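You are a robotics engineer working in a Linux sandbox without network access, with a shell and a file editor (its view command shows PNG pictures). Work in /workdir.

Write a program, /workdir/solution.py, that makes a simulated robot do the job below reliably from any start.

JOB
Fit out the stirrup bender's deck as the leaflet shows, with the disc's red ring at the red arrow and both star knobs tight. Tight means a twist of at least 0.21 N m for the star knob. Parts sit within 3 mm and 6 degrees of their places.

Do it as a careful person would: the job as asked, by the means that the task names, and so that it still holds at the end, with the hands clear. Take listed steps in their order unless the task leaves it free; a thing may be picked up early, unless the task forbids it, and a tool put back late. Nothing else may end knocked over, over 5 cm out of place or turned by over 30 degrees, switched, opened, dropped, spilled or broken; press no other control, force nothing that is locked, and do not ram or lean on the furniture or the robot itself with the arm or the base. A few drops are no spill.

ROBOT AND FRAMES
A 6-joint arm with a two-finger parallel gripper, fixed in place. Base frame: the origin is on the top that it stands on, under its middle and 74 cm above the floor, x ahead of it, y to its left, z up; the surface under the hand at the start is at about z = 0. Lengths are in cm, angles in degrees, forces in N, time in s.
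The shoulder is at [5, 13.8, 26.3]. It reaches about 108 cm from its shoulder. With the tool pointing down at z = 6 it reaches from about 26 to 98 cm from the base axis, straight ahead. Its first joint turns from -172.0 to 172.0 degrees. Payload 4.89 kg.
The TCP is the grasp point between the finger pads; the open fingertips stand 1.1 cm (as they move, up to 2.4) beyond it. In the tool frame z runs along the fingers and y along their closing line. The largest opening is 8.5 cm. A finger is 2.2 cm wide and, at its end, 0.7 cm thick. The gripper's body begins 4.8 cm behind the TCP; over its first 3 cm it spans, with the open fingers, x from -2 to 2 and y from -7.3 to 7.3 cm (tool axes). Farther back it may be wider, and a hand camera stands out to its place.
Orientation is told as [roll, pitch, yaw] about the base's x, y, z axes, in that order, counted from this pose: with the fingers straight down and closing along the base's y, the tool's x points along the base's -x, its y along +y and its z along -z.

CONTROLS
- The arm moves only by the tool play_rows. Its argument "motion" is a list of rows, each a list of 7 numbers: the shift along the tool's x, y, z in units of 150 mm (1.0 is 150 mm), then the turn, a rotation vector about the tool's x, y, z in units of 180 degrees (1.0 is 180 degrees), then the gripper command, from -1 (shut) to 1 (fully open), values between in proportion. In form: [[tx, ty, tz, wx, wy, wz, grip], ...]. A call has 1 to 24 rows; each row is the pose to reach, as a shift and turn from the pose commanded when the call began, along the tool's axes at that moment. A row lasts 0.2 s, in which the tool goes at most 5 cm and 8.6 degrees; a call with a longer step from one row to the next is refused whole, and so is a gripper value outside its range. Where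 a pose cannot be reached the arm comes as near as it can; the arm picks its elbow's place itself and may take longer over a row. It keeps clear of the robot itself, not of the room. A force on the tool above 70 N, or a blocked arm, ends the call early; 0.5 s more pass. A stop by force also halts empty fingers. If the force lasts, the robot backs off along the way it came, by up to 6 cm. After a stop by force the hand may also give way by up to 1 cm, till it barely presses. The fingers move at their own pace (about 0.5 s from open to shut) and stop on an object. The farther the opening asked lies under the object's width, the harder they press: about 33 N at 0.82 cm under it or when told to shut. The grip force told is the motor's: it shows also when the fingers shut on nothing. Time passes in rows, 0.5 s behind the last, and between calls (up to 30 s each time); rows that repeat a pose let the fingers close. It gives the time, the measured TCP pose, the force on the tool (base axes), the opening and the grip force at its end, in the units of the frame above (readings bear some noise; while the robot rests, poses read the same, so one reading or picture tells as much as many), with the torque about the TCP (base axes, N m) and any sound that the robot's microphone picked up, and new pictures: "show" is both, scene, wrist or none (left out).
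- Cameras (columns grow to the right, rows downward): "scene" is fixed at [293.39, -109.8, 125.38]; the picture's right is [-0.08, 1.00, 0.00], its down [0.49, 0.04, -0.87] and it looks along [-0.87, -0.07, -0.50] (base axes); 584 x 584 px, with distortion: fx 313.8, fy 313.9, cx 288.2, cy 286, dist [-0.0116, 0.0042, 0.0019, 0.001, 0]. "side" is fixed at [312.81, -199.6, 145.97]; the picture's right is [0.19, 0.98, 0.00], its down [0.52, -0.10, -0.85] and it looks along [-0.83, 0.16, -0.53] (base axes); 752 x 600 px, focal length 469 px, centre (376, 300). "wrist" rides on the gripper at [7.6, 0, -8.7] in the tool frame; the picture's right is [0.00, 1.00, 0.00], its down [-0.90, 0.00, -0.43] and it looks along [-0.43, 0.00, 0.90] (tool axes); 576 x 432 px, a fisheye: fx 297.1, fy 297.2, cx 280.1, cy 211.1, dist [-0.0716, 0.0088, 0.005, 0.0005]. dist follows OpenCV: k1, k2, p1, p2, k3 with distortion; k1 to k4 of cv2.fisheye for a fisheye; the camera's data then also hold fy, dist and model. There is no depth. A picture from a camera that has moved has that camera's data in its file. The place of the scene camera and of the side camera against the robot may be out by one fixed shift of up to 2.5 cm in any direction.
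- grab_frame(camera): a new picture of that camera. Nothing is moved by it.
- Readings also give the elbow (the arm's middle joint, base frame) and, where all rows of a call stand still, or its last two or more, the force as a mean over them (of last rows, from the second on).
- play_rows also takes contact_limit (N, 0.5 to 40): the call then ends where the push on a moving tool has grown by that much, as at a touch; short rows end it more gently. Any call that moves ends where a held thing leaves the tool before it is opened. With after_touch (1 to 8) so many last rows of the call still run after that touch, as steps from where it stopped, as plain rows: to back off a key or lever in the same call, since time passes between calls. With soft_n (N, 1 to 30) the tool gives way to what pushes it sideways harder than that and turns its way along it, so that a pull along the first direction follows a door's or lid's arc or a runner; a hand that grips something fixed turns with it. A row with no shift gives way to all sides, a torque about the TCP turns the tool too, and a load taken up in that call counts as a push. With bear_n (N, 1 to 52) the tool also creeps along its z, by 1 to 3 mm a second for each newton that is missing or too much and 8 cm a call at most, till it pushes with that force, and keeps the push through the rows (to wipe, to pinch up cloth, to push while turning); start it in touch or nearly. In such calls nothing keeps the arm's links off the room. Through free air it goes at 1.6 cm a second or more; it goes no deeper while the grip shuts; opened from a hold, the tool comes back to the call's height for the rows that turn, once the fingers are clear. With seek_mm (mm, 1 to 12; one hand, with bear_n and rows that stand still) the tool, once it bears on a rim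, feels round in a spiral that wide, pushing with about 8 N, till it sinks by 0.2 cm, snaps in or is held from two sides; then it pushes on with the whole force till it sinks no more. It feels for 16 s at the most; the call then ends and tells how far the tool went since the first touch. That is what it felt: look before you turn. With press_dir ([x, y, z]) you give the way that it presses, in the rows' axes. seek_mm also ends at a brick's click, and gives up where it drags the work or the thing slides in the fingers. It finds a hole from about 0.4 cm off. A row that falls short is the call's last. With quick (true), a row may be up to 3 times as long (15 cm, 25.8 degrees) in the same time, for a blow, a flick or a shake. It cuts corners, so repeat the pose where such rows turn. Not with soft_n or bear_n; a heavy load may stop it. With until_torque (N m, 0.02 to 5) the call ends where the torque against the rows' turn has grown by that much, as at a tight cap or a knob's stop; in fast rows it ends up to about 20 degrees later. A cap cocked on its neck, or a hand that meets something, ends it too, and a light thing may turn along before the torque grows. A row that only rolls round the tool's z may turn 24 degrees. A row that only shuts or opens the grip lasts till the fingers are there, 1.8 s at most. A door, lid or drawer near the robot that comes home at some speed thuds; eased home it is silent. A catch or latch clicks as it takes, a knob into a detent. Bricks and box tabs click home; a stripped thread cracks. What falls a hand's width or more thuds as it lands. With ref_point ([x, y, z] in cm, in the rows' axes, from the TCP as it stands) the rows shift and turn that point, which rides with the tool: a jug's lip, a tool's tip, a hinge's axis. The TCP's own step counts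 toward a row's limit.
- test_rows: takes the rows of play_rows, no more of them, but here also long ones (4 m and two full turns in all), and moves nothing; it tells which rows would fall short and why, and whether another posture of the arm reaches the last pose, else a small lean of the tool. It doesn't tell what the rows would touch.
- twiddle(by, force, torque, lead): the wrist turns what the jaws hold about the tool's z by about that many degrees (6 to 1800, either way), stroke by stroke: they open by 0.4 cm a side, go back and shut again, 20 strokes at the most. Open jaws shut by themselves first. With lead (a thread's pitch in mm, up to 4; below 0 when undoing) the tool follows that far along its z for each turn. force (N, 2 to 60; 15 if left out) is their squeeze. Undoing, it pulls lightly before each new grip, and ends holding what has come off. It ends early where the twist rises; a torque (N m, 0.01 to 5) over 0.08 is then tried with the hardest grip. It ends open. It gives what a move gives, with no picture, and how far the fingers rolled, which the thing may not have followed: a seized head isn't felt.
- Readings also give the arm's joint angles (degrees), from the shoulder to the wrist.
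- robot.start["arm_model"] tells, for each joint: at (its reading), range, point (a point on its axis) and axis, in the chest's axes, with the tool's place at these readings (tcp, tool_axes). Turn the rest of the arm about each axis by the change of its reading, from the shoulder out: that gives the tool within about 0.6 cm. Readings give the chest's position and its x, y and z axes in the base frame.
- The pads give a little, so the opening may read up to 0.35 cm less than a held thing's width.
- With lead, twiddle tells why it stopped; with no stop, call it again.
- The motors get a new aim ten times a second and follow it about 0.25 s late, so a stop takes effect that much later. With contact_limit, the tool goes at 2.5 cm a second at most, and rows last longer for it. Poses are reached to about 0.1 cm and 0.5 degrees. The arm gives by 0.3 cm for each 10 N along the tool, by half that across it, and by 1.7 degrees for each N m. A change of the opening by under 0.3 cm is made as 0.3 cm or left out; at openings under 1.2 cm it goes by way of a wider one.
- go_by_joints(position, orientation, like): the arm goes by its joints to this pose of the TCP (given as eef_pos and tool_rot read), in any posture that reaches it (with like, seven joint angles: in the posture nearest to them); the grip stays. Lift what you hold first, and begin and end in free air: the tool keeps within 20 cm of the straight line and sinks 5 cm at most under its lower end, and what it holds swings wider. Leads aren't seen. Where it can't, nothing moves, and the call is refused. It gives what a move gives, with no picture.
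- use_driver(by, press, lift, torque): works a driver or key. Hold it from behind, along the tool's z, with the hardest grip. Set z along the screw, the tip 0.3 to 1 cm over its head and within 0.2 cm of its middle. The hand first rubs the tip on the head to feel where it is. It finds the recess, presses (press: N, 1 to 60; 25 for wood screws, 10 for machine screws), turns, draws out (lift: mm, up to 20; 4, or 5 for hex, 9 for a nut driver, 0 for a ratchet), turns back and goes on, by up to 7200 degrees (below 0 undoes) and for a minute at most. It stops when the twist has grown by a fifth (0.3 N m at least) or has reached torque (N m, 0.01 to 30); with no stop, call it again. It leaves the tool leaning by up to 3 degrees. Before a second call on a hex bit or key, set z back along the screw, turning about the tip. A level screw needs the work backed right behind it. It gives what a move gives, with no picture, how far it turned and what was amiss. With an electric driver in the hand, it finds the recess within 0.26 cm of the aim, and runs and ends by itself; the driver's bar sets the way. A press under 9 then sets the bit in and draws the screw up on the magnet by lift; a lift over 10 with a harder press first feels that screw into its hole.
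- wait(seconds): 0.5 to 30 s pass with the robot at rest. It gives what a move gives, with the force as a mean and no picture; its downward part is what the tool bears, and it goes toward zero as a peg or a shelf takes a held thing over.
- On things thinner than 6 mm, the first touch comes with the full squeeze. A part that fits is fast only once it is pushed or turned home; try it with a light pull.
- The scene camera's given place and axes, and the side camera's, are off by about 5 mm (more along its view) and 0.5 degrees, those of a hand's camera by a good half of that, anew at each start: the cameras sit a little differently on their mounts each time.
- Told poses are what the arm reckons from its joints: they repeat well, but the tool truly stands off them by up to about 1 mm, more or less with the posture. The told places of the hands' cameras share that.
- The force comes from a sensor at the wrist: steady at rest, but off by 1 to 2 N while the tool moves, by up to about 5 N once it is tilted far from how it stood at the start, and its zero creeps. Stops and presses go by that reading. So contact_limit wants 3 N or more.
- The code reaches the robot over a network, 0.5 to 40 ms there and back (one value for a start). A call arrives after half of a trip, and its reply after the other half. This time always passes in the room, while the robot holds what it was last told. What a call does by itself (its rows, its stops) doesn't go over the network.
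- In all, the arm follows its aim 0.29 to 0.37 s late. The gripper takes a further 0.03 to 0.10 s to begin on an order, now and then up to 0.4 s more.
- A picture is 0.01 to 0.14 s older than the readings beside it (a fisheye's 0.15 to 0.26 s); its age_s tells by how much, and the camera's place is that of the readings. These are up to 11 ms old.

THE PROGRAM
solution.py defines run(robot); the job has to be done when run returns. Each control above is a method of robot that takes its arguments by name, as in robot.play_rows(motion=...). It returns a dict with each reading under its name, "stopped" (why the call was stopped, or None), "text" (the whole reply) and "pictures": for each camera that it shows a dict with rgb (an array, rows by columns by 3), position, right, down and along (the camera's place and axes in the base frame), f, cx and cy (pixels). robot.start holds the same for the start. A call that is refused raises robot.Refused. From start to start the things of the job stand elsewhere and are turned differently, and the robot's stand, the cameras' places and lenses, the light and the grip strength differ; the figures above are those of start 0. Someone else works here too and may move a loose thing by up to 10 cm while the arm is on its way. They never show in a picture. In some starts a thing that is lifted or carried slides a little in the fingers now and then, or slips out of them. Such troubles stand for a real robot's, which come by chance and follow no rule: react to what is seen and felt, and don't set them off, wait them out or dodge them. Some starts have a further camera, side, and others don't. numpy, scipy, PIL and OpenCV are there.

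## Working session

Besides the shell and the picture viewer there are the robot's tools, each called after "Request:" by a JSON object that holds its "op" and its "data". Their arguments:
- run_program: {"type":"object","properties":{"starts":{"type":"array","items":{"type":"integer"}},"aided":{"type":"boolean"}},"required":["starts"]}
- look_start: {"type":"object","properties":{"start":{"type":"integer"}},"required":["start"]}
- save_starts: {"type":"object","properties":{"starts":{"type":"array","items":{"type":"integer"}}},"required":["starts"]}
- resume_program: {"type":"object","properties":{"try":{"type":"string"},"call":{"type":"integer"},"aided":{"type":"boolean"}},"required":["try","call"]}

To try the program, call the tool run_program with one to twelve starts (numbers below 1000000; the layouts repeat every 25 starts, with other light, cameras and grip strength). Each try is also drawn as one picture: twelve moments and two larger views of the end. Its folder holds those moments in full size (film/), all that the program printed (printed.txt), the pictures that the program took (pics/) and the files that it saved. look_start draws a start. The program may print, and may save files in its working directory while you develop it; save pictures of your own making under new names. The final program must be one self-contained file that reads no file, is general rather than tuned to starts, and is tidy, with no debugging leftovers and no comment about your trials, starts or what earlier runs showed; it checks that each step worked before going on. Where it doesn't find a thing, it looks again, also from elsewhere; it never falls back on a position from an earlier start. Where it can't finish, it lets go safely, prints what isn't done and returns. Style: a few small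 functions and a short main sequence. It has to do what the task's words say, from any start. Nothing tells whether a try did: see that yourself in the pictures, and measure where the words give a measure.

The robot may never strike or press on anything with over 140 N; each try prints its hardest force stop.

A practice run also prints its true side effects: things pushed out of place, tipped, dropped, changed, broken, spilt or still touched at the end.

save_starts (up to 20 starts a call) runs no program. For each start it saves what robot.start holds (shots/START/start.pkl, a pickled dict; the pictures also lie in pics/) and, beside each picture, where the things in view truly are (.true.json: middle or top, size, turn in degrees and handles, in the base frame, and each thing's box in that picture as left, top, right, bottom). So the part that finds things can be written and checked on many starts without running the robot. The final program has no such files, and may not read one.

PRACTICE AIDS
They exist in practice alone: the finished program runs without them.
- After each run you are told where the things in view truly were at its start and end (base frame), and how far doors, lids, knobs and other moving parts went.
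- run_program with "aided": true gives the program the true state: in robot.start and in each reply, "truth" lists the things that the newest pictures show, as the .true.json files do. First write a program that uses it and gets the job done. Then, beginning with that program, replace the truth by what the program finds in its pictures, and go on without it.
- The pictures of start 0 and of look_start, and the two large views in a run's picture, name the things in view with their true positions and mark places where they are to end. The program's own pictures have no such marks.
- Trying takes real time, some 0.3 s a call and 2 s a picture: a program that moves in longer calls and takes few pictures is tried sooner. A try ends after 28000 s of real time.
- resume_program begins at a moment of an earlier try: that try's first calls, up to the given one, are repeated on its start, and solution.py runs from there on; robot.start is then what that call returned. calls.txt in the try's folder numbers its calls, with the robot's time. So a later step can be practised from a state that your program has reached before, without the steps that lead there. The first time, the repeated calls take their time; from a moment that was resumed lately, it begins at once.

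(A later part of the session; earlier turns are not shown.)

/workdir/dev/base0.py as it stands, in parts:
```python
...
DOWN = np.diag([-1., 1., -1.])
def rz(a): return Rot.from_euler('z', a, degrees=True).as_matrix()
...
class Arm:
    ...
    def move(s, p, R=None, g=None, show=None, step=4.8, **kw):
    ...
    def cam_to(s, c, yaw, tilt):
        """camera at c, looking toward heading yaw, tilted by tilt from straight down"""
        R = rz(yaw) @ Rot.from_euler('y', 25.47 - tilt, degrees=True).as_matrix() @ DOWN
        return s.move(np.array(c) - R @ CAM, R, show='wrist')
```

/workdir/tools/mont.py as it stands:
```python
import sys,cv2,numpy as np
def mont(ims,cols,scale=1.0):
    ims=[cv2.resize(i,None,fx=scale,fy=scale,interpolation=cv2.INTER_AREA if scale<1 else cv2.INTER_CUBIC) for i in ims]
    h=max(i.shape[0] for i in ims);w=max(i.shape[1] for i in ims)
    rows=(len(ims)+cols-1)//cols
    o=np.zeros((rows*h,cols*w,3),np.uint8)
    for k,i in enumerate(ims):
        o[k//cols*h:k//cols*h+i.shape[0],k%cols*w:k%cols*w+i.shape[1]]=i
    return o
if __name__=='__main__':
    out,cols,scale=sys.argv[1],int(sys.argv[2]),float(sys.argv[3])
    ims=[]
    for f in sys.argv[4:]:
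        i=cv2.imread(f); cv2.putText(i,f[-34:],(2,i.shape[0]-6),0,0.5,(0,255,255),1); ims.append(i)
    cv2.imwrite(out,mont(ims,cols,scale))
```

View /workdir/tmp/a.png

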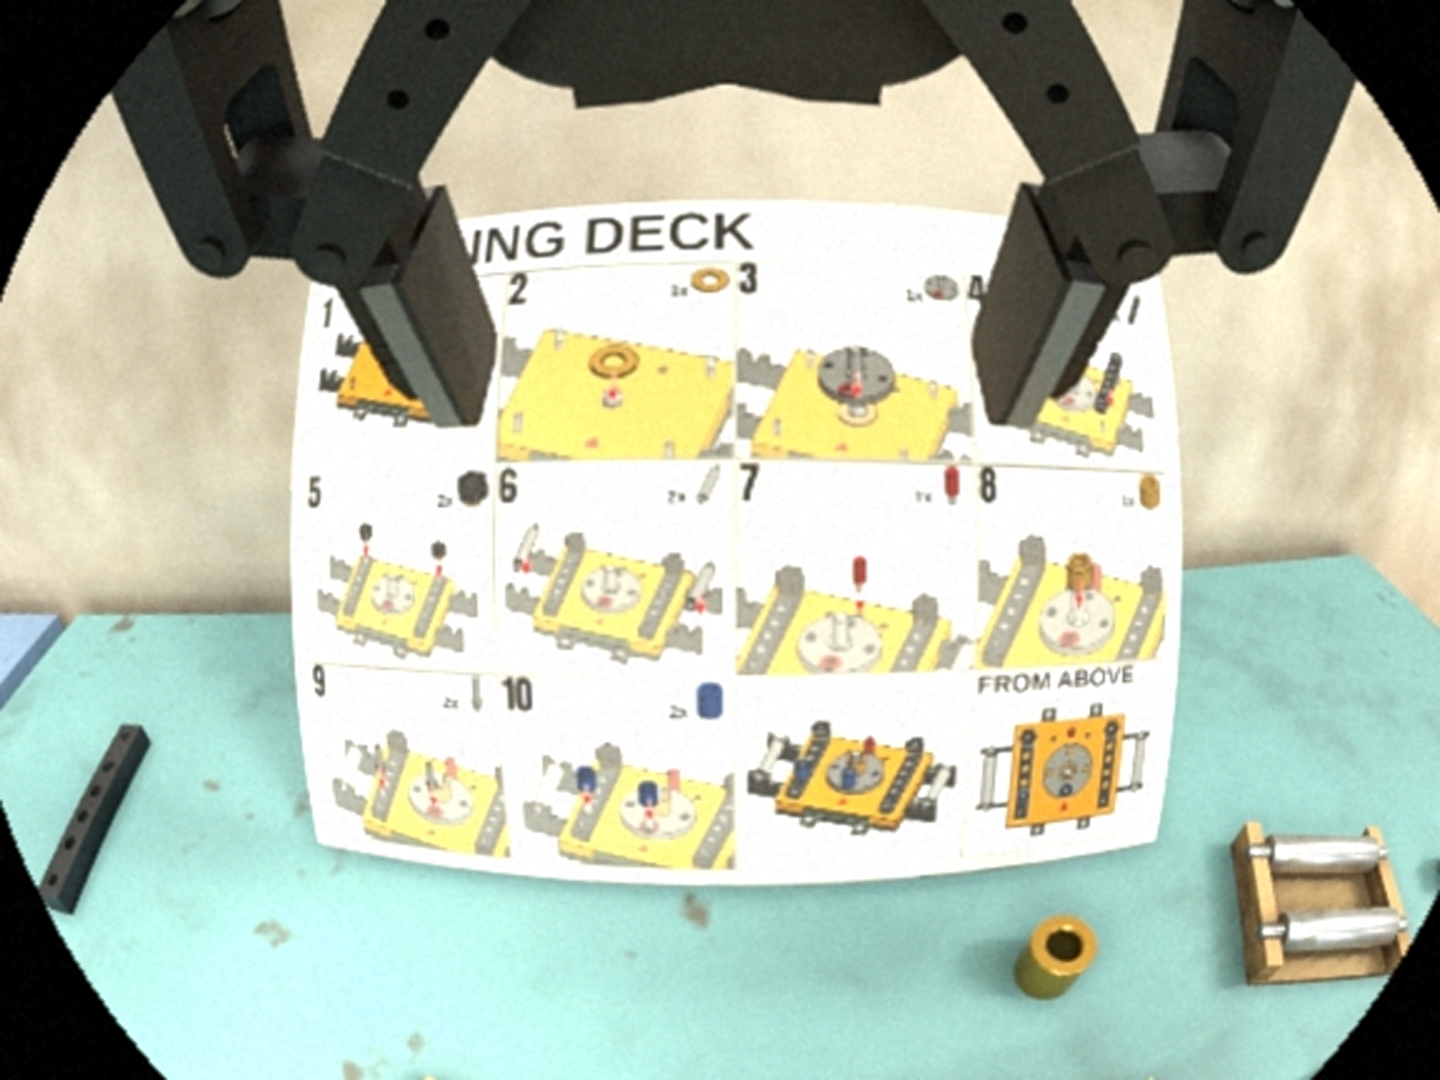

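View /workdir/tmp/b.png

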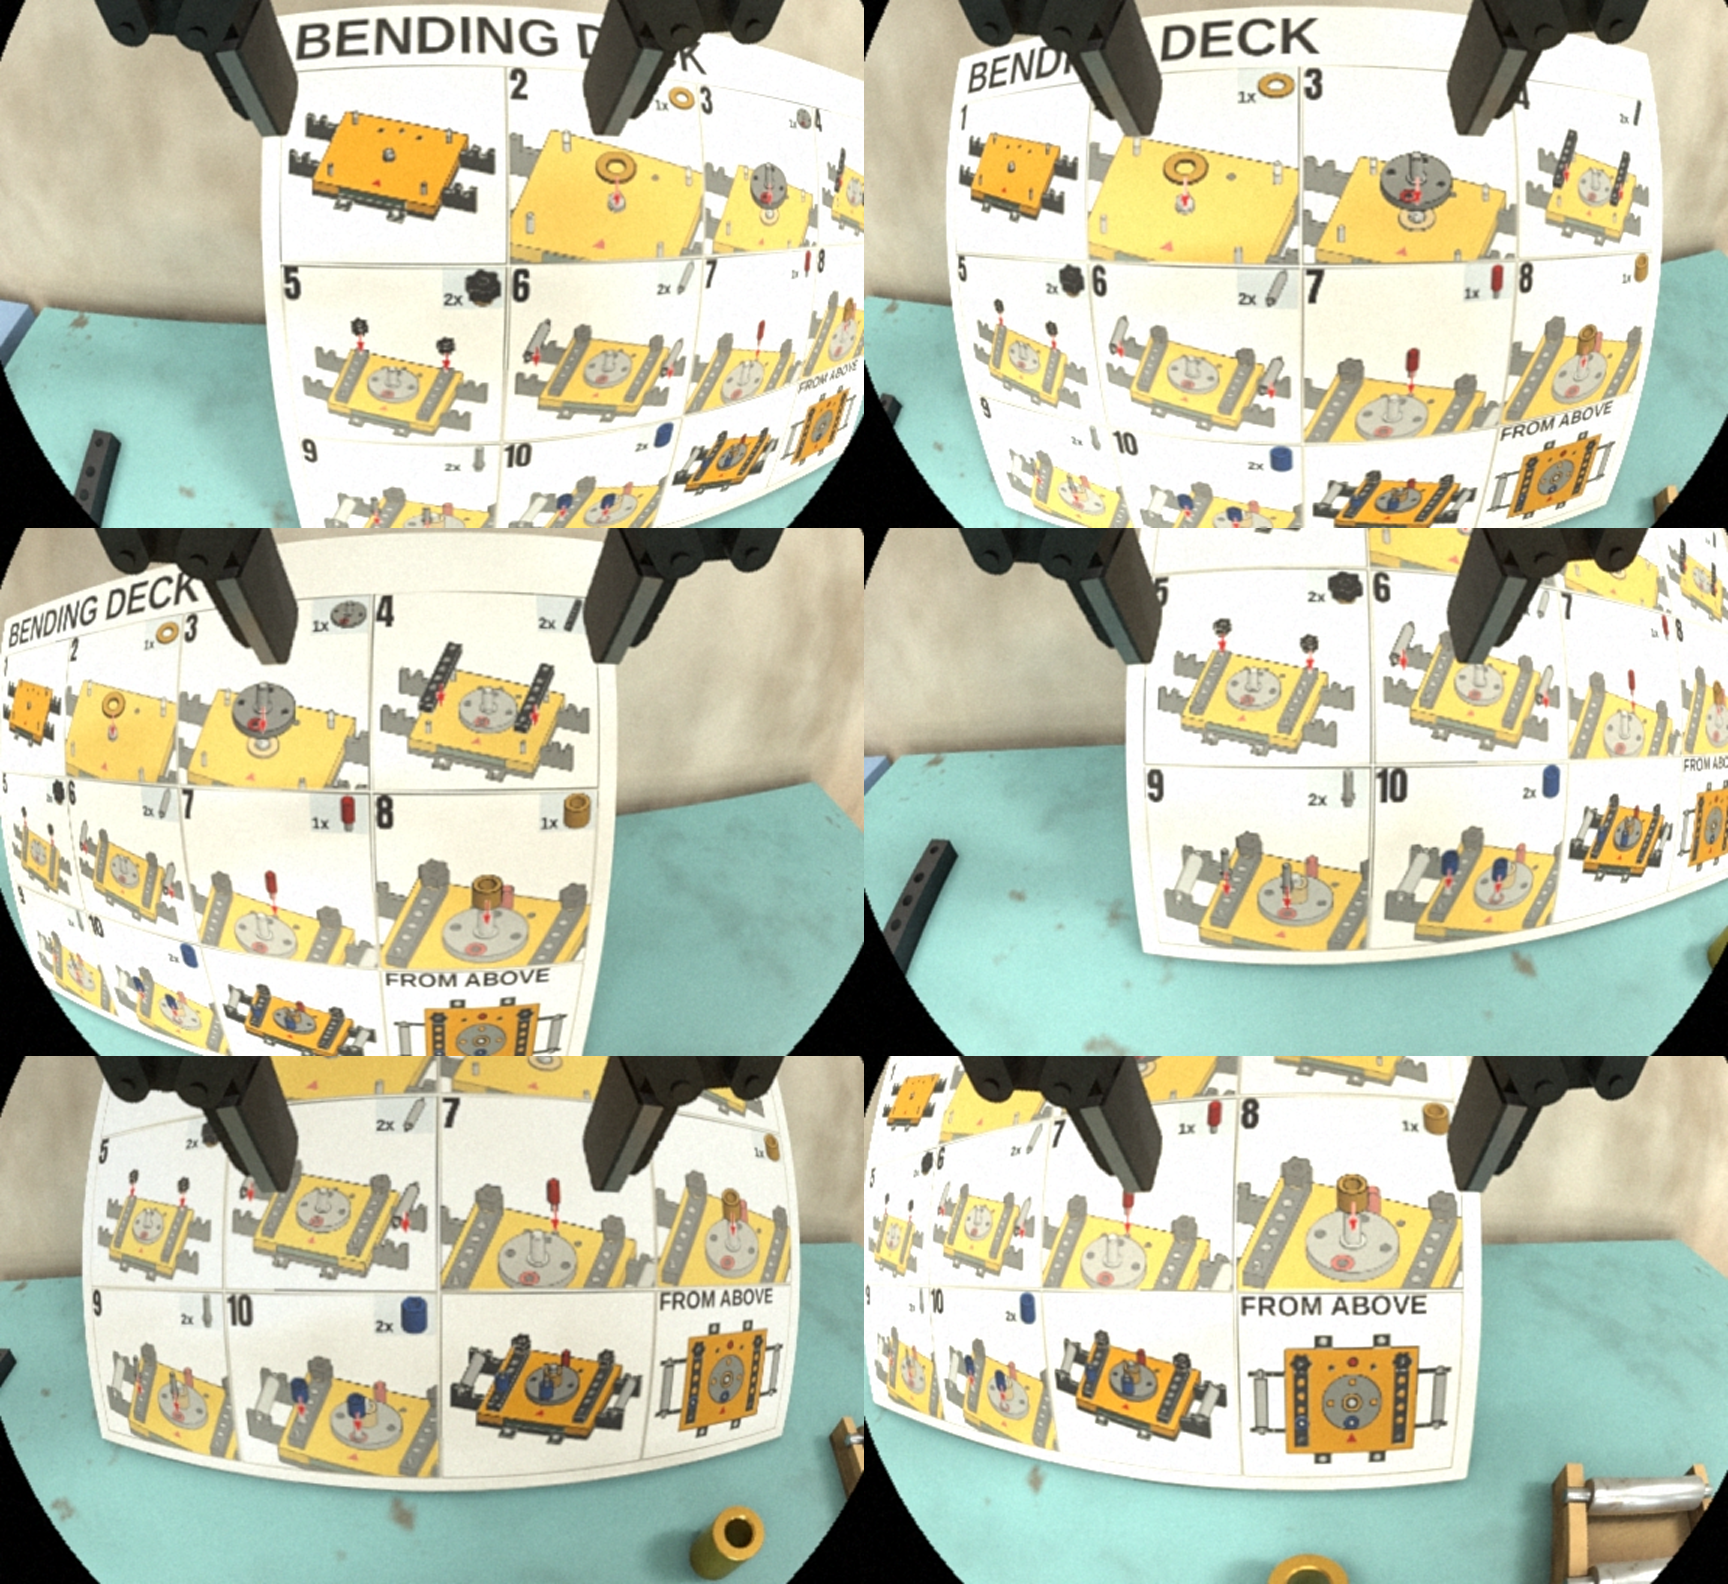

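View /workdir/tmp/c.png

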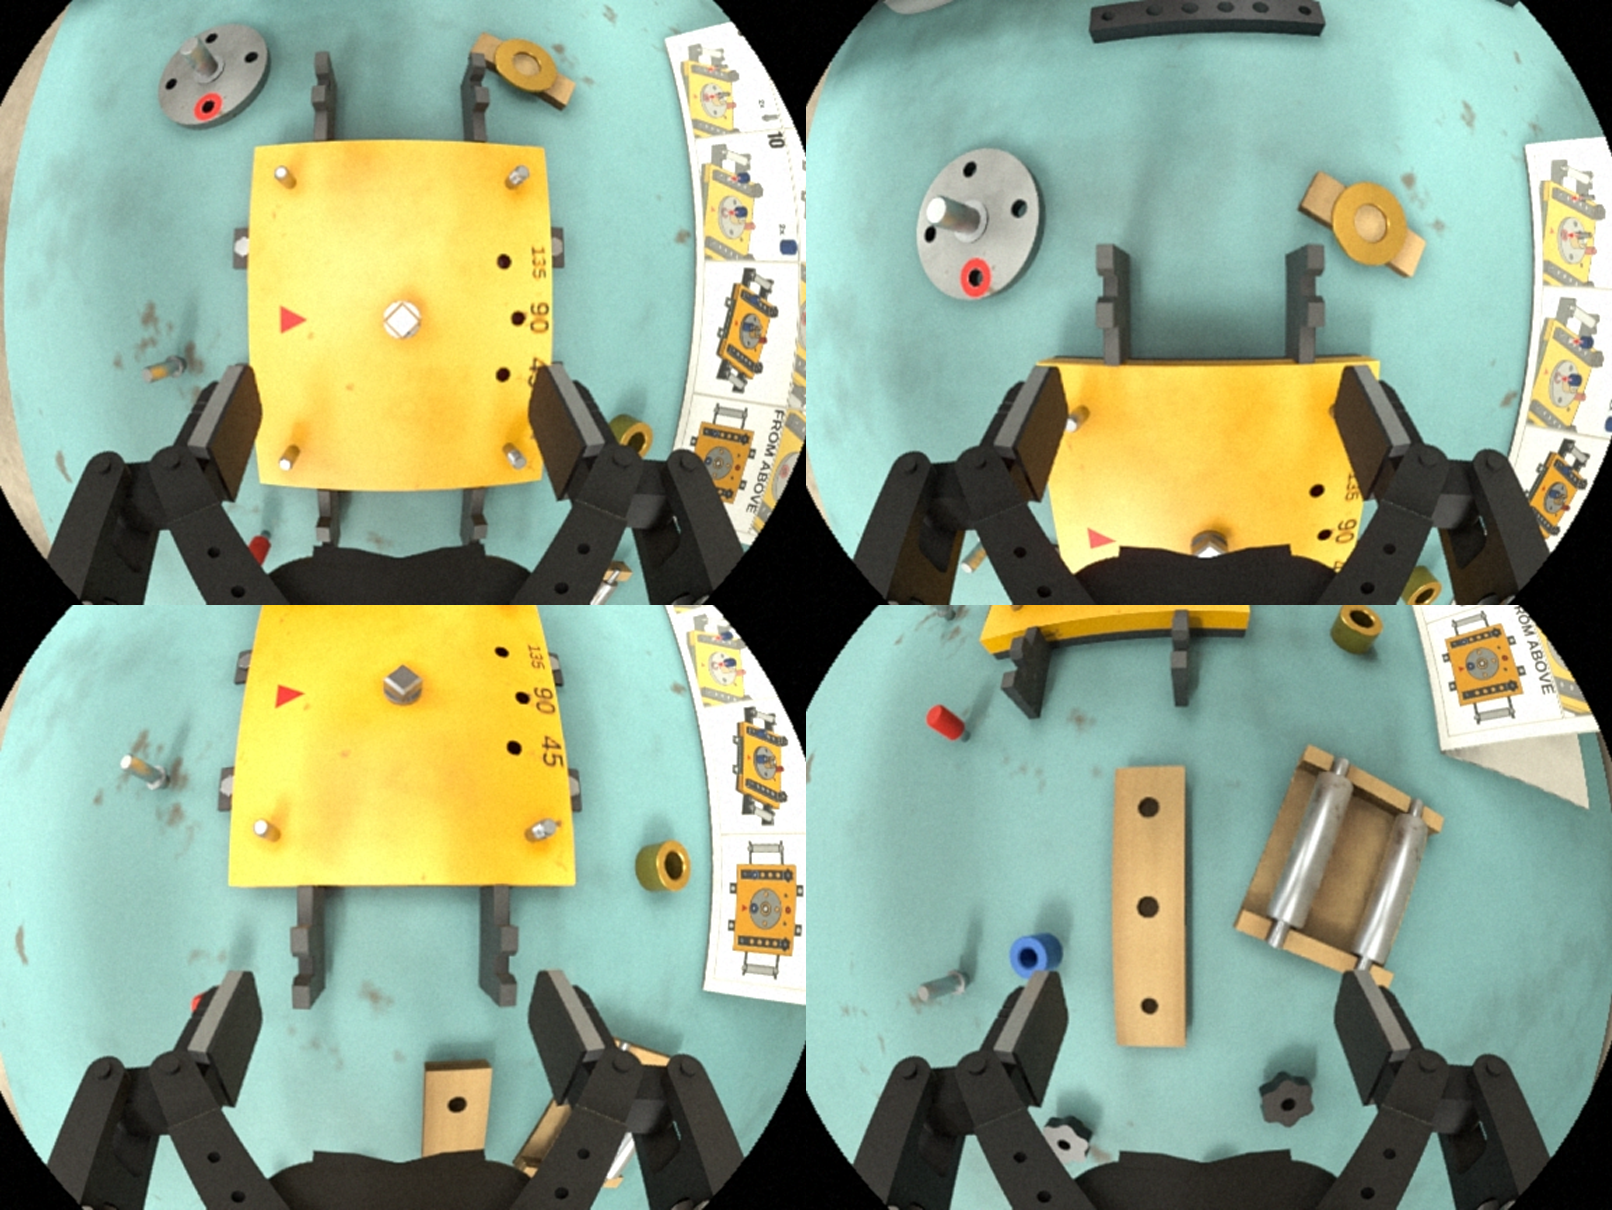

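```bash
cd /workdir; python3 - <<'E'
import json,pickle
for s in range(25):
    d=pickle.load(open(f'shots/{s}/start.pkl','rb'))
    m=d['arm_model'];w=d['pictures']['wrist']
    print(s,d['chest position'],d['chest axes'][0],m['point'][0],m['at'],d['tool_rot'],w['f'],w['cx'],w['cy'],w['dist'],d['pictures']['scene']['position'])
E
cat dev/base0.py > solution.py; cat >> solution.py <<'E'
def run(robot):
    a = Arm(robot); L = []
    def keep(r): L.append({k: v for k, v in r.items()})
    c = np.array([45.9, 53, 13.3]); ex = rz(-5) @ [1, 0, 0]; n = rz(-5) @ [0, -.87, .5]; up = np.cross(n, ex)
    for u, v in ((-14, -9), (-5, -9), (5, -9), (14, -9), (14, 7), (-14, -1), (-5, -1)):
        keep(a.cam_to(c + 14 * n + u * ex + v * up, 85, 60))
    a.move([48, 20, 25], DOWN)
    def orbit(t, d, views):
        for yaw, tilt in views:
            al = rz(yaw) @ [np.sin(np.radians(tilt)), 0, -np.cos(np.radians(tilt))]
            keep(a.cam_to(np.array(t) - d * al, yaw, tilt))
    orbit([49, 22.5, 4], 24, [(0, 0), (0, 25), (45, 25), (90, 25), (90, 55), (90, 0), (135, 25), (170, 25), (20, 10), (-45, 25), (-90, 25), (-135, 25), (-90, 0)])
    orbit([49, 22.5, 4], 16, [(0, 0), (90, 55)])
    orbit([57, 29, 4], 17, [(90, 55), (0, 50)])
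    orbit([63, 18, 3], 18, [(90, 60)])
    a.move([60, 20, 20], rz(90) @ DOWN)
    orbit([64.9, 12.8, 2.2], 18, [(90, 60)])
    a.move([70, 10, 12])
    orbit([80.5, 13.6, 2.4], 18, [(90, 60)])
    a.move([80, 10, 12])
    orbit([89.9, 20.1, 1.1], 16, [(45, 55), (45, 25)])
    a.move([74, 30, 15], DOWN)
    orbit([74, 35.9, 2], 17, [(-23, 55), (-23, 0), (67, 55)])
    a.move([60, 22, 20], DOWN)
    a.move([35, 22, 20], DOWN)
    orbit([31.8, 31.3, 1.4], 17, [(61, 55), (61, 0)])
    a.move([35, 22, 20])
    orbit([31.4, 8.9, 2.5], 19, [(90, 55), (90, 0)])
    orbit([18, 22.6, 1], 19, [(93, 0), (170, 25)])
    pickle.dump(L, open('views.pkl', 'wb'))
    for r in L: print(r['eef_pos'], r['tool_rot'], r['stopped'])
E
```

```text
0 [0.0, 0.01, 26.29] [1.0, 0.0, 0.0] [6.0, 0.0, 0.0] [4.15, -4.42, 0.0, 114.2, 109.8, 90.02, 4.15] [0.0, 0.0, 0.0] 297.1 280.1 211.1 [-0.0716  0.0088  0.005   0.0005] [ 293.39 -109.8   125.38]
1 [0.01, -0.01, 26.3] [1.0, -0.0004, 0.0] [6.0, 0.0, 0.0] [-6.51, -5.15, 0.0, 113.14, 108.01, 90.05, -6.44] [-0.1, 0.0, -0.1] 297.1 280.1 211.1 [-0.0716  0.0088  0.005   0.0005] [ 304.28 -137.51  145.01]
2 [0.01, 0.0, 26.31] [1.0, 0.0, 0.0] [6.0, 0.0, 0.0] [-10.29, 15.15, 0.0, 99.23, 114.37, 89.9, -10.26] [0.1, 0.0, 0.0] 297.1 280.1 211.1 [-0.0716  0.0088  0.005   0.0005] [ 340.14 -126.98   95.46]
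3 [-0.01, 0.01, 26.32] [1.0, 0.0, 0.0] [6.0, 0.0, 0.0] [-80.85, 5.66, 0.0, 109.66, 115.35, 90.03, -80.88] [0.0, 0.0, 0.0] 297.1 280.1 211.1 [-0.0716  0.0088  0.005   0.0005] [  94.51 -282.    151.63]
4 [-0.01, -0.0, 26.32] [1.0, 0.0, 0.0] [6.0, 0.0, 0.0] [18.16, -5.15, 0.0, 121.43, 116.29, 90.0, 18.17] [0.0, 0.0, 0.0] 297.1 280.1 211.1 [-0.0716  0.0088  0.005   0.0005] [ 273.33 -130.27  132.19]
5 [-0.02, -0.01, 26.3] [1.0, -0.0004, 0.0] [6.0, 0.0, 0.0] [35.95, -8.29, 0.0, 121.93, 113.71, 90.01, 35.88] [0.0, -0.1, 0.0] 297.1 280.1 211.1 [-0.0716  0.0088  0.005   0.0005] [ 315.31 -122.02  133.62]
6 [0.0, 0.01, 26.31] [1.0, -0.0004, 0.0] [6.0, 0.0, 0.0] [29.56, 2.78, 0.0, 100.56, 103.26, 90.1, 29.42] [-0.1, 0.0, 0.1] 297.1 280.1 211.1 [-0.0716  0.0088  0.005   0.0005] [284.68 -93.39  93.31]
7 [0.0, -0.0, 26.31] [1.0, 0.0, 0.0] [6.0, 0.0, 0.0] [3.45, -1.57, 0.0, 116.96, 115.4, 90.12, 3.3] [-0.1, 0.0, 0.1] 297.1 280.1 211.1 [-0.0716  0.0088  0.005   0.0005] [ -72.31 -251.47  147.81]
8 [0.01, 0.0, 26.3] [1.0, 0.0, 0.0] [6.0, 0.0, 0.0] [3.8, 5.23, 0.0, 100.15, 105.36, 90.0, 3.79] [0.0, 0.0, 0.0] 297.1 280.1 211.1 [-0.0716  0.0088  0.005   0.0005] [ 263.45 -112.74  130.67]
9 [-0.01, 0.01, 26.3] [1.0, 0.0, 0.0] [6.0, 0.0, 0.0] [12.23, 4.21, 0.0, 98.66, 102.95, 90.03, 12.21] [0.0, -0.1, 0.0] 297.1 280.1 211.1 [-0.0716  0.0088  0.005   0.0005] [279.54 -88.22 136.62]
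10 [-0.0, -0.01, 26.31] [1.0, -0.0004, 0.0] [6.0, 0.0, 0.0] [2.55, 12.36, 0.0, 90.44, 102.79, 90.09, 2.62] [-0.1, 0.0, -0.1] 297.1 280.1 211.1 [-0.0716  0.0088  0.005   0.0005] [300.71 -78.67 155.63]
11 [-0.0, -0.0, 26.32] [1.0, 0.0, 0.0] [6.0, 0.0, 0.0] [-13.62, 2.57, 0.0, 105.22, 107.8, 90.01, -13.61] [0.0, 0.0, 0.0] 297.1 280.1 211.1 [-0.0716  0.0088  0.005   0.0005] [ 314.06 -109.16  139.2 ]
12 [0.03, 0.01, 26.3] [1.0, 0.0004, 0.0] [6.0, 0.0, 0.0] [-95.15, 12.08, 0.0, 93.22, 105.26, 89.98, -95.17] [0.0, 0.0, 0.0] 297.1 280.1 211.1 [-0.0716  0.0088  0.005   0.0005] [-272.27 -248.99  156.37]
13 [0.02, 0.02, 26.28] [1.0, 0.0, 0.0] [6.0, 0.0, 0.0] [-42.43, -11.28, 0.0, 121.42, 110.03, 90.03, -42.5] [0.1, 0.1, 0.1] 297.1 280.1 211.1 [-0.0716  0.0088  0.005   0.0005] [ 162.94 -413.98  112.56]
14 [0.01, -0.01, 26.3] [1.0, 0.0, 0.0] [6.0, 0.0, 0.0] [-56.61, -0.47, 0.0, 114.45, 114.12, 90.07, -56.62] [-0.1, 0.0, 0.0] 297.1 280.1 211.1 [-0.0716  0.0088  0.005   0.0005] [ 144.49 -372.3   128.96]
15 [0.0, -0.0, 26.31] [1.0, 0.0, 0.0] [6.0, 0.0, 0.0] [58.11, 1.92, 0.0, 115.6, 117.42, 89.96, 58.1] [-0.1, 0.1, 0.0] 297.1 280.1 211.1 [-0.0716  0.0088  0.005   0.0005] [ 299.66 -216.97  141.73]
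16 [-0.0, -0.01, 26.3] [1.0, -0.0004, 0.0] [6.0, 0.0, 0.0] [-11.19, -8.3, 0.0, 120.6, 112.27, 90.01, -11.16] [0.0, 0.0, -0.1] 297.1 280.1 211.1 [-0.0716  0.0088  0.005   0.0005] [ 260.73 -190.09  144.65]
17 [-0.0, -0.0, 26.3] [1.0, -0.0004, 0.0] [6.0, 0.0, 0.0] [52.37, 10.49, 0.0, 102.99, 113.46, 89.99, 52.36] [0.0, 0.0, 0.0] 297.1 280.1 211.1 [-0.0716  0.0088  0.005   0.0005] [ 299.73 -116.31   58.46]
18 [0.01, -0.0, 26.31] [1.0, 0.0, 0.0] [6.0, 0.0, 0.0] [-67.17, -9.29, 0.0, 111.56, 102.23, 90.05, -67.28] [0.0, 0.1, 0.1] 297.1 280.1 211.1 [-0.0716  0.0088  0.005   0.0005] [ 159.88 -285.27  111.85]
19 [0.01, 0.0, 26.3] [1.0, 0.0, 0.0] [6.0, 0.0, 0.0] [-36.44, 0.68, 0.0, 116.72, 117.36, 89.99, -36.45] [0.0, 0.0, 0.0] 297.1 280.1 211.1 [-0.0716  0.0088  0.005   0.0005] [107.87  53.81 148.59]
20 [-0.02, -0.01, 26.28] [1.0, 0.0, 0.0] [6.0, 0.0, 0.0] [-0.99, -6.96, 0.0, 117.1, 110.1, 89.96, -0.95] [0.0, 0.0, 0.0] 297.1 280.1 211.1 [-0.0716  0.0088  0.005   0.0005] [ 329.23 -157.03  153.73]
21 [-0.01, -0.01, 26.28] [1.0, 0.0, 0.0] [6.0, 0.0, 0.0] [-18.4, -14.94, 0.0, 115.96, 100.96, 89.98, -18.43] [0.0, 0.1, 0.0] 297.1 280.1 211.1 [-0.0716  0.0088  0.005   0.0005] [276.95 -79.56 117.11]
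22 [0.0, -0.01, 26.32] [1.0, 0.0004, 0.0] [6.0, 0.0, 0.0] [-69.4, -7.73, 0.0, 111.58, 103.98, 90.05, -69.49] [-0.1, 0.0, 0.1] 297.1 280.1 211.1 [-0.0716  0.0088  0.005   0.0005] [  33.23 -136.65  155.21]
23 [0.0, 0.01, 26.3] [1.0, 0.0, 0.0] [6.0, 0.0, 0.0] [-77.87, 2.27, 0.0, 113.44, 115.8, 90.04, -77.88] [-0.1, 0.0, 0.0] 297.1 280.1 211.1 [-0.0716  0.0088  0.005   0.0005] [ 111.99 -278.56  140.54]
24 [-0.0, 0.0, 26.29] [1.0, -0.0004, 0.0] [6.0, 0.0, 0.0] [44.76, -2.06, 0.0, 118.77, 116.69, 89.98, 44.76] [0.0, 0.0, 0.0] 297.1 280.1 211.1 [-0.0716  0.0088  0.005   0.0005] [344.56 -87.73  69.73]
```

Request:
{"op": "run_program", "data": {"starts": [0], "aided": true}}

```text
start 0: the program ran to its end; ended at 103 s after 46 calls; force stops 0; side effects: none; picture: runs/005_start0/film.png
truly, at the start (base frame, cm): thrust washer middle [31.8, 31.3, 1.4], turned -29.0 degrees; bending disc middle [31.4, 8.9, 2.5], turned 99.0 degrees; centre sleeve middle [57.7, 38.4, 1.3], turned 150.0 degrees; angle stop peg middle [64.9, 12.8, 2.2], turned -82.0 degrees; small pin bar middle [18.0, 22.6, 0.8], turned 3.0 degrees; collar pin middle [80.5, 13.6, 2.4], turned -135.0 degrees; pin roller middle [93.7, 28.6, 1.3], turned -142.0 degrees; feed roller middle [73.1, 33.7, 1.8], turned 67.0 degrees; small pin bar middle [6.4, 46.0, 0.8], turned 4.0 degrees; collar pin middle [52.3, 7.7, 2.4], turned 62.0 degrees; pin roller middle [78.5, 19.4, 1.3], turned 13.0 degrees; star knob middle [86.7, 32.8, 1.1], turned -52.0 degrees; star knob middle [89.9, 20.1, 1.1], turned -16.0 degrees; washer rest middle [31.8, 31.3, 0.6], turned -29.0 degrees; pin holder middle [76.0, 25.5, 0.8], turned 0.0 degrees; bending deck leaflet middle [45.9, 55.0, 13.3],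 turned -5.0 degrees
truly, at the end (base frame, cm): thrust washer middle [31.8, 31.3, 1.4], turned -29.0 degrees; bending disc middle [31.4, 8.9, 2.5], turned 99.0 degrees; small pin bar middle [18.0, 22.6, 0.8], turned 3.0 degrees; small pin bar middle [6.4, 46.0, 0.8], turned 4.0 degrees; washer rest middle [31.8, 31.3, 0.6], turned -29.0 degrees; bending deck leaflet middle [45.9, 55.0, 13.3], turned -5.0 degrees
[31.44, 48.77, 9.65] [-0.2, -34.5, 85.1] None
[40.47, 47.94, 9.62] [-0.1, -34.5, 85.0] None
[50.41, 47.12, 9.61] [-0.1, -34.5, 85.1] None
[59.34, 46.32, 9.57] [-0.1, -34.5, 85.0] None
[60.07, 54.35, 23.53] [-0.1, -34.5, 85.1] None
[31.85, 52.74, 16.5] [-0.2, -34.5, 85.1] None
[40.82, 51.97, 16.52] [-0.1, -34.5, 85.0] None
[52.07, 22.55, 16.85] [0.1, 25.3, 0.2] None
[46.35, 22.52, 17.0] [0.1, 0.5, 0.2] None
[47.16, 20.67, 16.99] [0.2, 0.6, 44.8] None
[49.03, 19.87, 16.97] [0.1, 0.4, 90.0] None
[49.0, 13.72, 13.88] [0.1, -29.7, 90.2] None
[49.02, 25.62, 16.84] [0.0, 25.4, 89.9] None
[50.87, 20.7, 16.97] [-0.2, 0.5, 134.8] None
[51.63, 22.05, 16.97] [0.0, 0.5, 169.9] None
[49.79, 22.83, 17.2] [-0.2, 15.3, 19.8] None
[47.14, 24.37, 17.01] [0.1, 0.7, -44.8] None
[48.99, 25.13, 16.99] [-0.1, 0.7, -89.8] None
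[50.85, 24.33, 16.99] [0.0, 0.4, -135.0] None
[49.02, 19.4, 16.87] [0.1, 25.5, -90.1] None
[52.15, 22.52, 8.9] [0.3, 25.3, 0.2] None
[49.0, 20.31, 9.38] [-0.1, -29.4, 90.0] None
[57.01, 26.0, 9.93] [-0.1, -29.4, 90.0] None
[54.56, 29.02, 10.17] [0.2, -24.5, -0.1] None
[63.04, 13.59, 9.12] [0.1, -34.5, 90.1] None
[64.93, 8.32, 8.32] [0.0, -34.6, 89.9] None
[80.51, 9.22, 8.56] [0.0, -34.6, 89.9] None
[88.31, 18.53, 6.51] [0.0, -29.6, 45.0] None
[90.46, 20.62, 6.87] [0.0, 0.5, 45.1] None
[71.24, 37.05, 7.96] [0.1, -29.6, -23.2] None
[76.88, 34.66, 7.87] [0.0, 25.2, -23.1] None
[72.81, 33.12, 7.93] [0.0, -29.4, 66.9] None
[31.46, 27.05, 10.45] [3.0, -22.6, 45.4] None
[35.63, 31.46, 9.7] [3.6, 32.4, 48.2] None
[28.31, 6.15, 15.97] [7.8, -15.0, 68.2] None
[30.8, 13.52, 14.79] [9.8, 39.3, 76.8] None
[21.84, 30.38, 11.7] [10.4, 39.1, 79.9] None
[21.63, 27.36, 13.05] [15.4, -4.3, 150.6] None
```

```bash
cd /workdir; ls runs/005_start0; cat > tools/vw.py <<'E'
import pickle,cv2,numpy as np,sys
sys.path.insert(0,'/workdir/tools')
from mont import mont
def proj(p,X):
    X=np.asarray(X,float)
    R=np.array([p['right'],p['down'],p['along']]); q=(X-p['position'])@R.T
    r=np.hypot(q[...,0],q[...,1])+1e-12; th=np.arctan2(r,q[...,2]); k=p['dist']; t2=th*th
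    d=th*(1+t2*(k[0]+t2*(k[1]+t2*(k[2]+t2*k[3]))))
    return np.stack([p['cx']+p['f']*d*q[...,0]/r,p['cy']+p['fy']*d*q[...,1]/r],-1)
def plane(p,c,ex,ey,w,h,ppc):
    u,v=np.meshgrid((np.arange(int(w*ppc))-w*ppc/2)/ppc,(np.arange(int(h*ppc))-h*ppc/2)/ppc)
    X=np.array(c)+u[...,None]*np.array(ex)-v[...,None]*np.array(ey)
    m=proj(p,X).astype(np.float32)
    return cv2.remap(p['rgb'][...,::-1],m[...,0],m[...,1],cv2.INTER_CUBIC)
E
python3 - <<'E'
import sys; sys.path.insert(0,'tools'); sys.path.insert(0,'dev')
from vw import *
from base0 import rz
L=pickle.load(open('runs/005_start0/views.pkl','rb'))
P=[r['pictures']['wrist'] for r in L]
ims=[p['rgb'][::-1,::-1,::-1][90:350,150:440] for p in P[:7]]
cv2.imwrite('tmp/a.png',mont([ims[i] for i in (0,1,2,3,4,6)],3,2))
ims=[P[i]['rgb'][::-1,::-1,::-1][140:300,196:396] for i in (20,21,22,23,24,25,26,27,28,29,30,31)]
cv2.imwrite('tmp/b.png',mont(ims,4,2.2))
print(L[32]['text'])
E
```

```text
calls.txt
film
film.png
pics
printed.txt
solution.py
views.pkl
t: 89.7
eef_pos: [31.46, 27.05, 10.45]
tool_rot: [3.0, -22.6, 45.4]
force: [0.7, -0.5, 1.4]
ft_torque: [0.02, 0.16, 0.05]
finger_gap: 8.53
gripper_force: 0.0
joint angles: [15.9, 10.4, 0.0, 158.9, 187.8, 76.5, -27.9]
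elbow: [13.19, 2.8, 68.08]
out of reach, approached as far as the arm can: row 7 (row 7: the arm would meet the robot's body; short by 0.3 cm and 1.0 degrees)
joints allow a turn about the tool's z of: [200.0, -140.0]
chest position: [0.0, 0.01, 26.29]
chest axes: [[1.0, 0.0, 0.0], [0.0, 1.0, 0.0], [0.0, 0.0, 1.0]]
```

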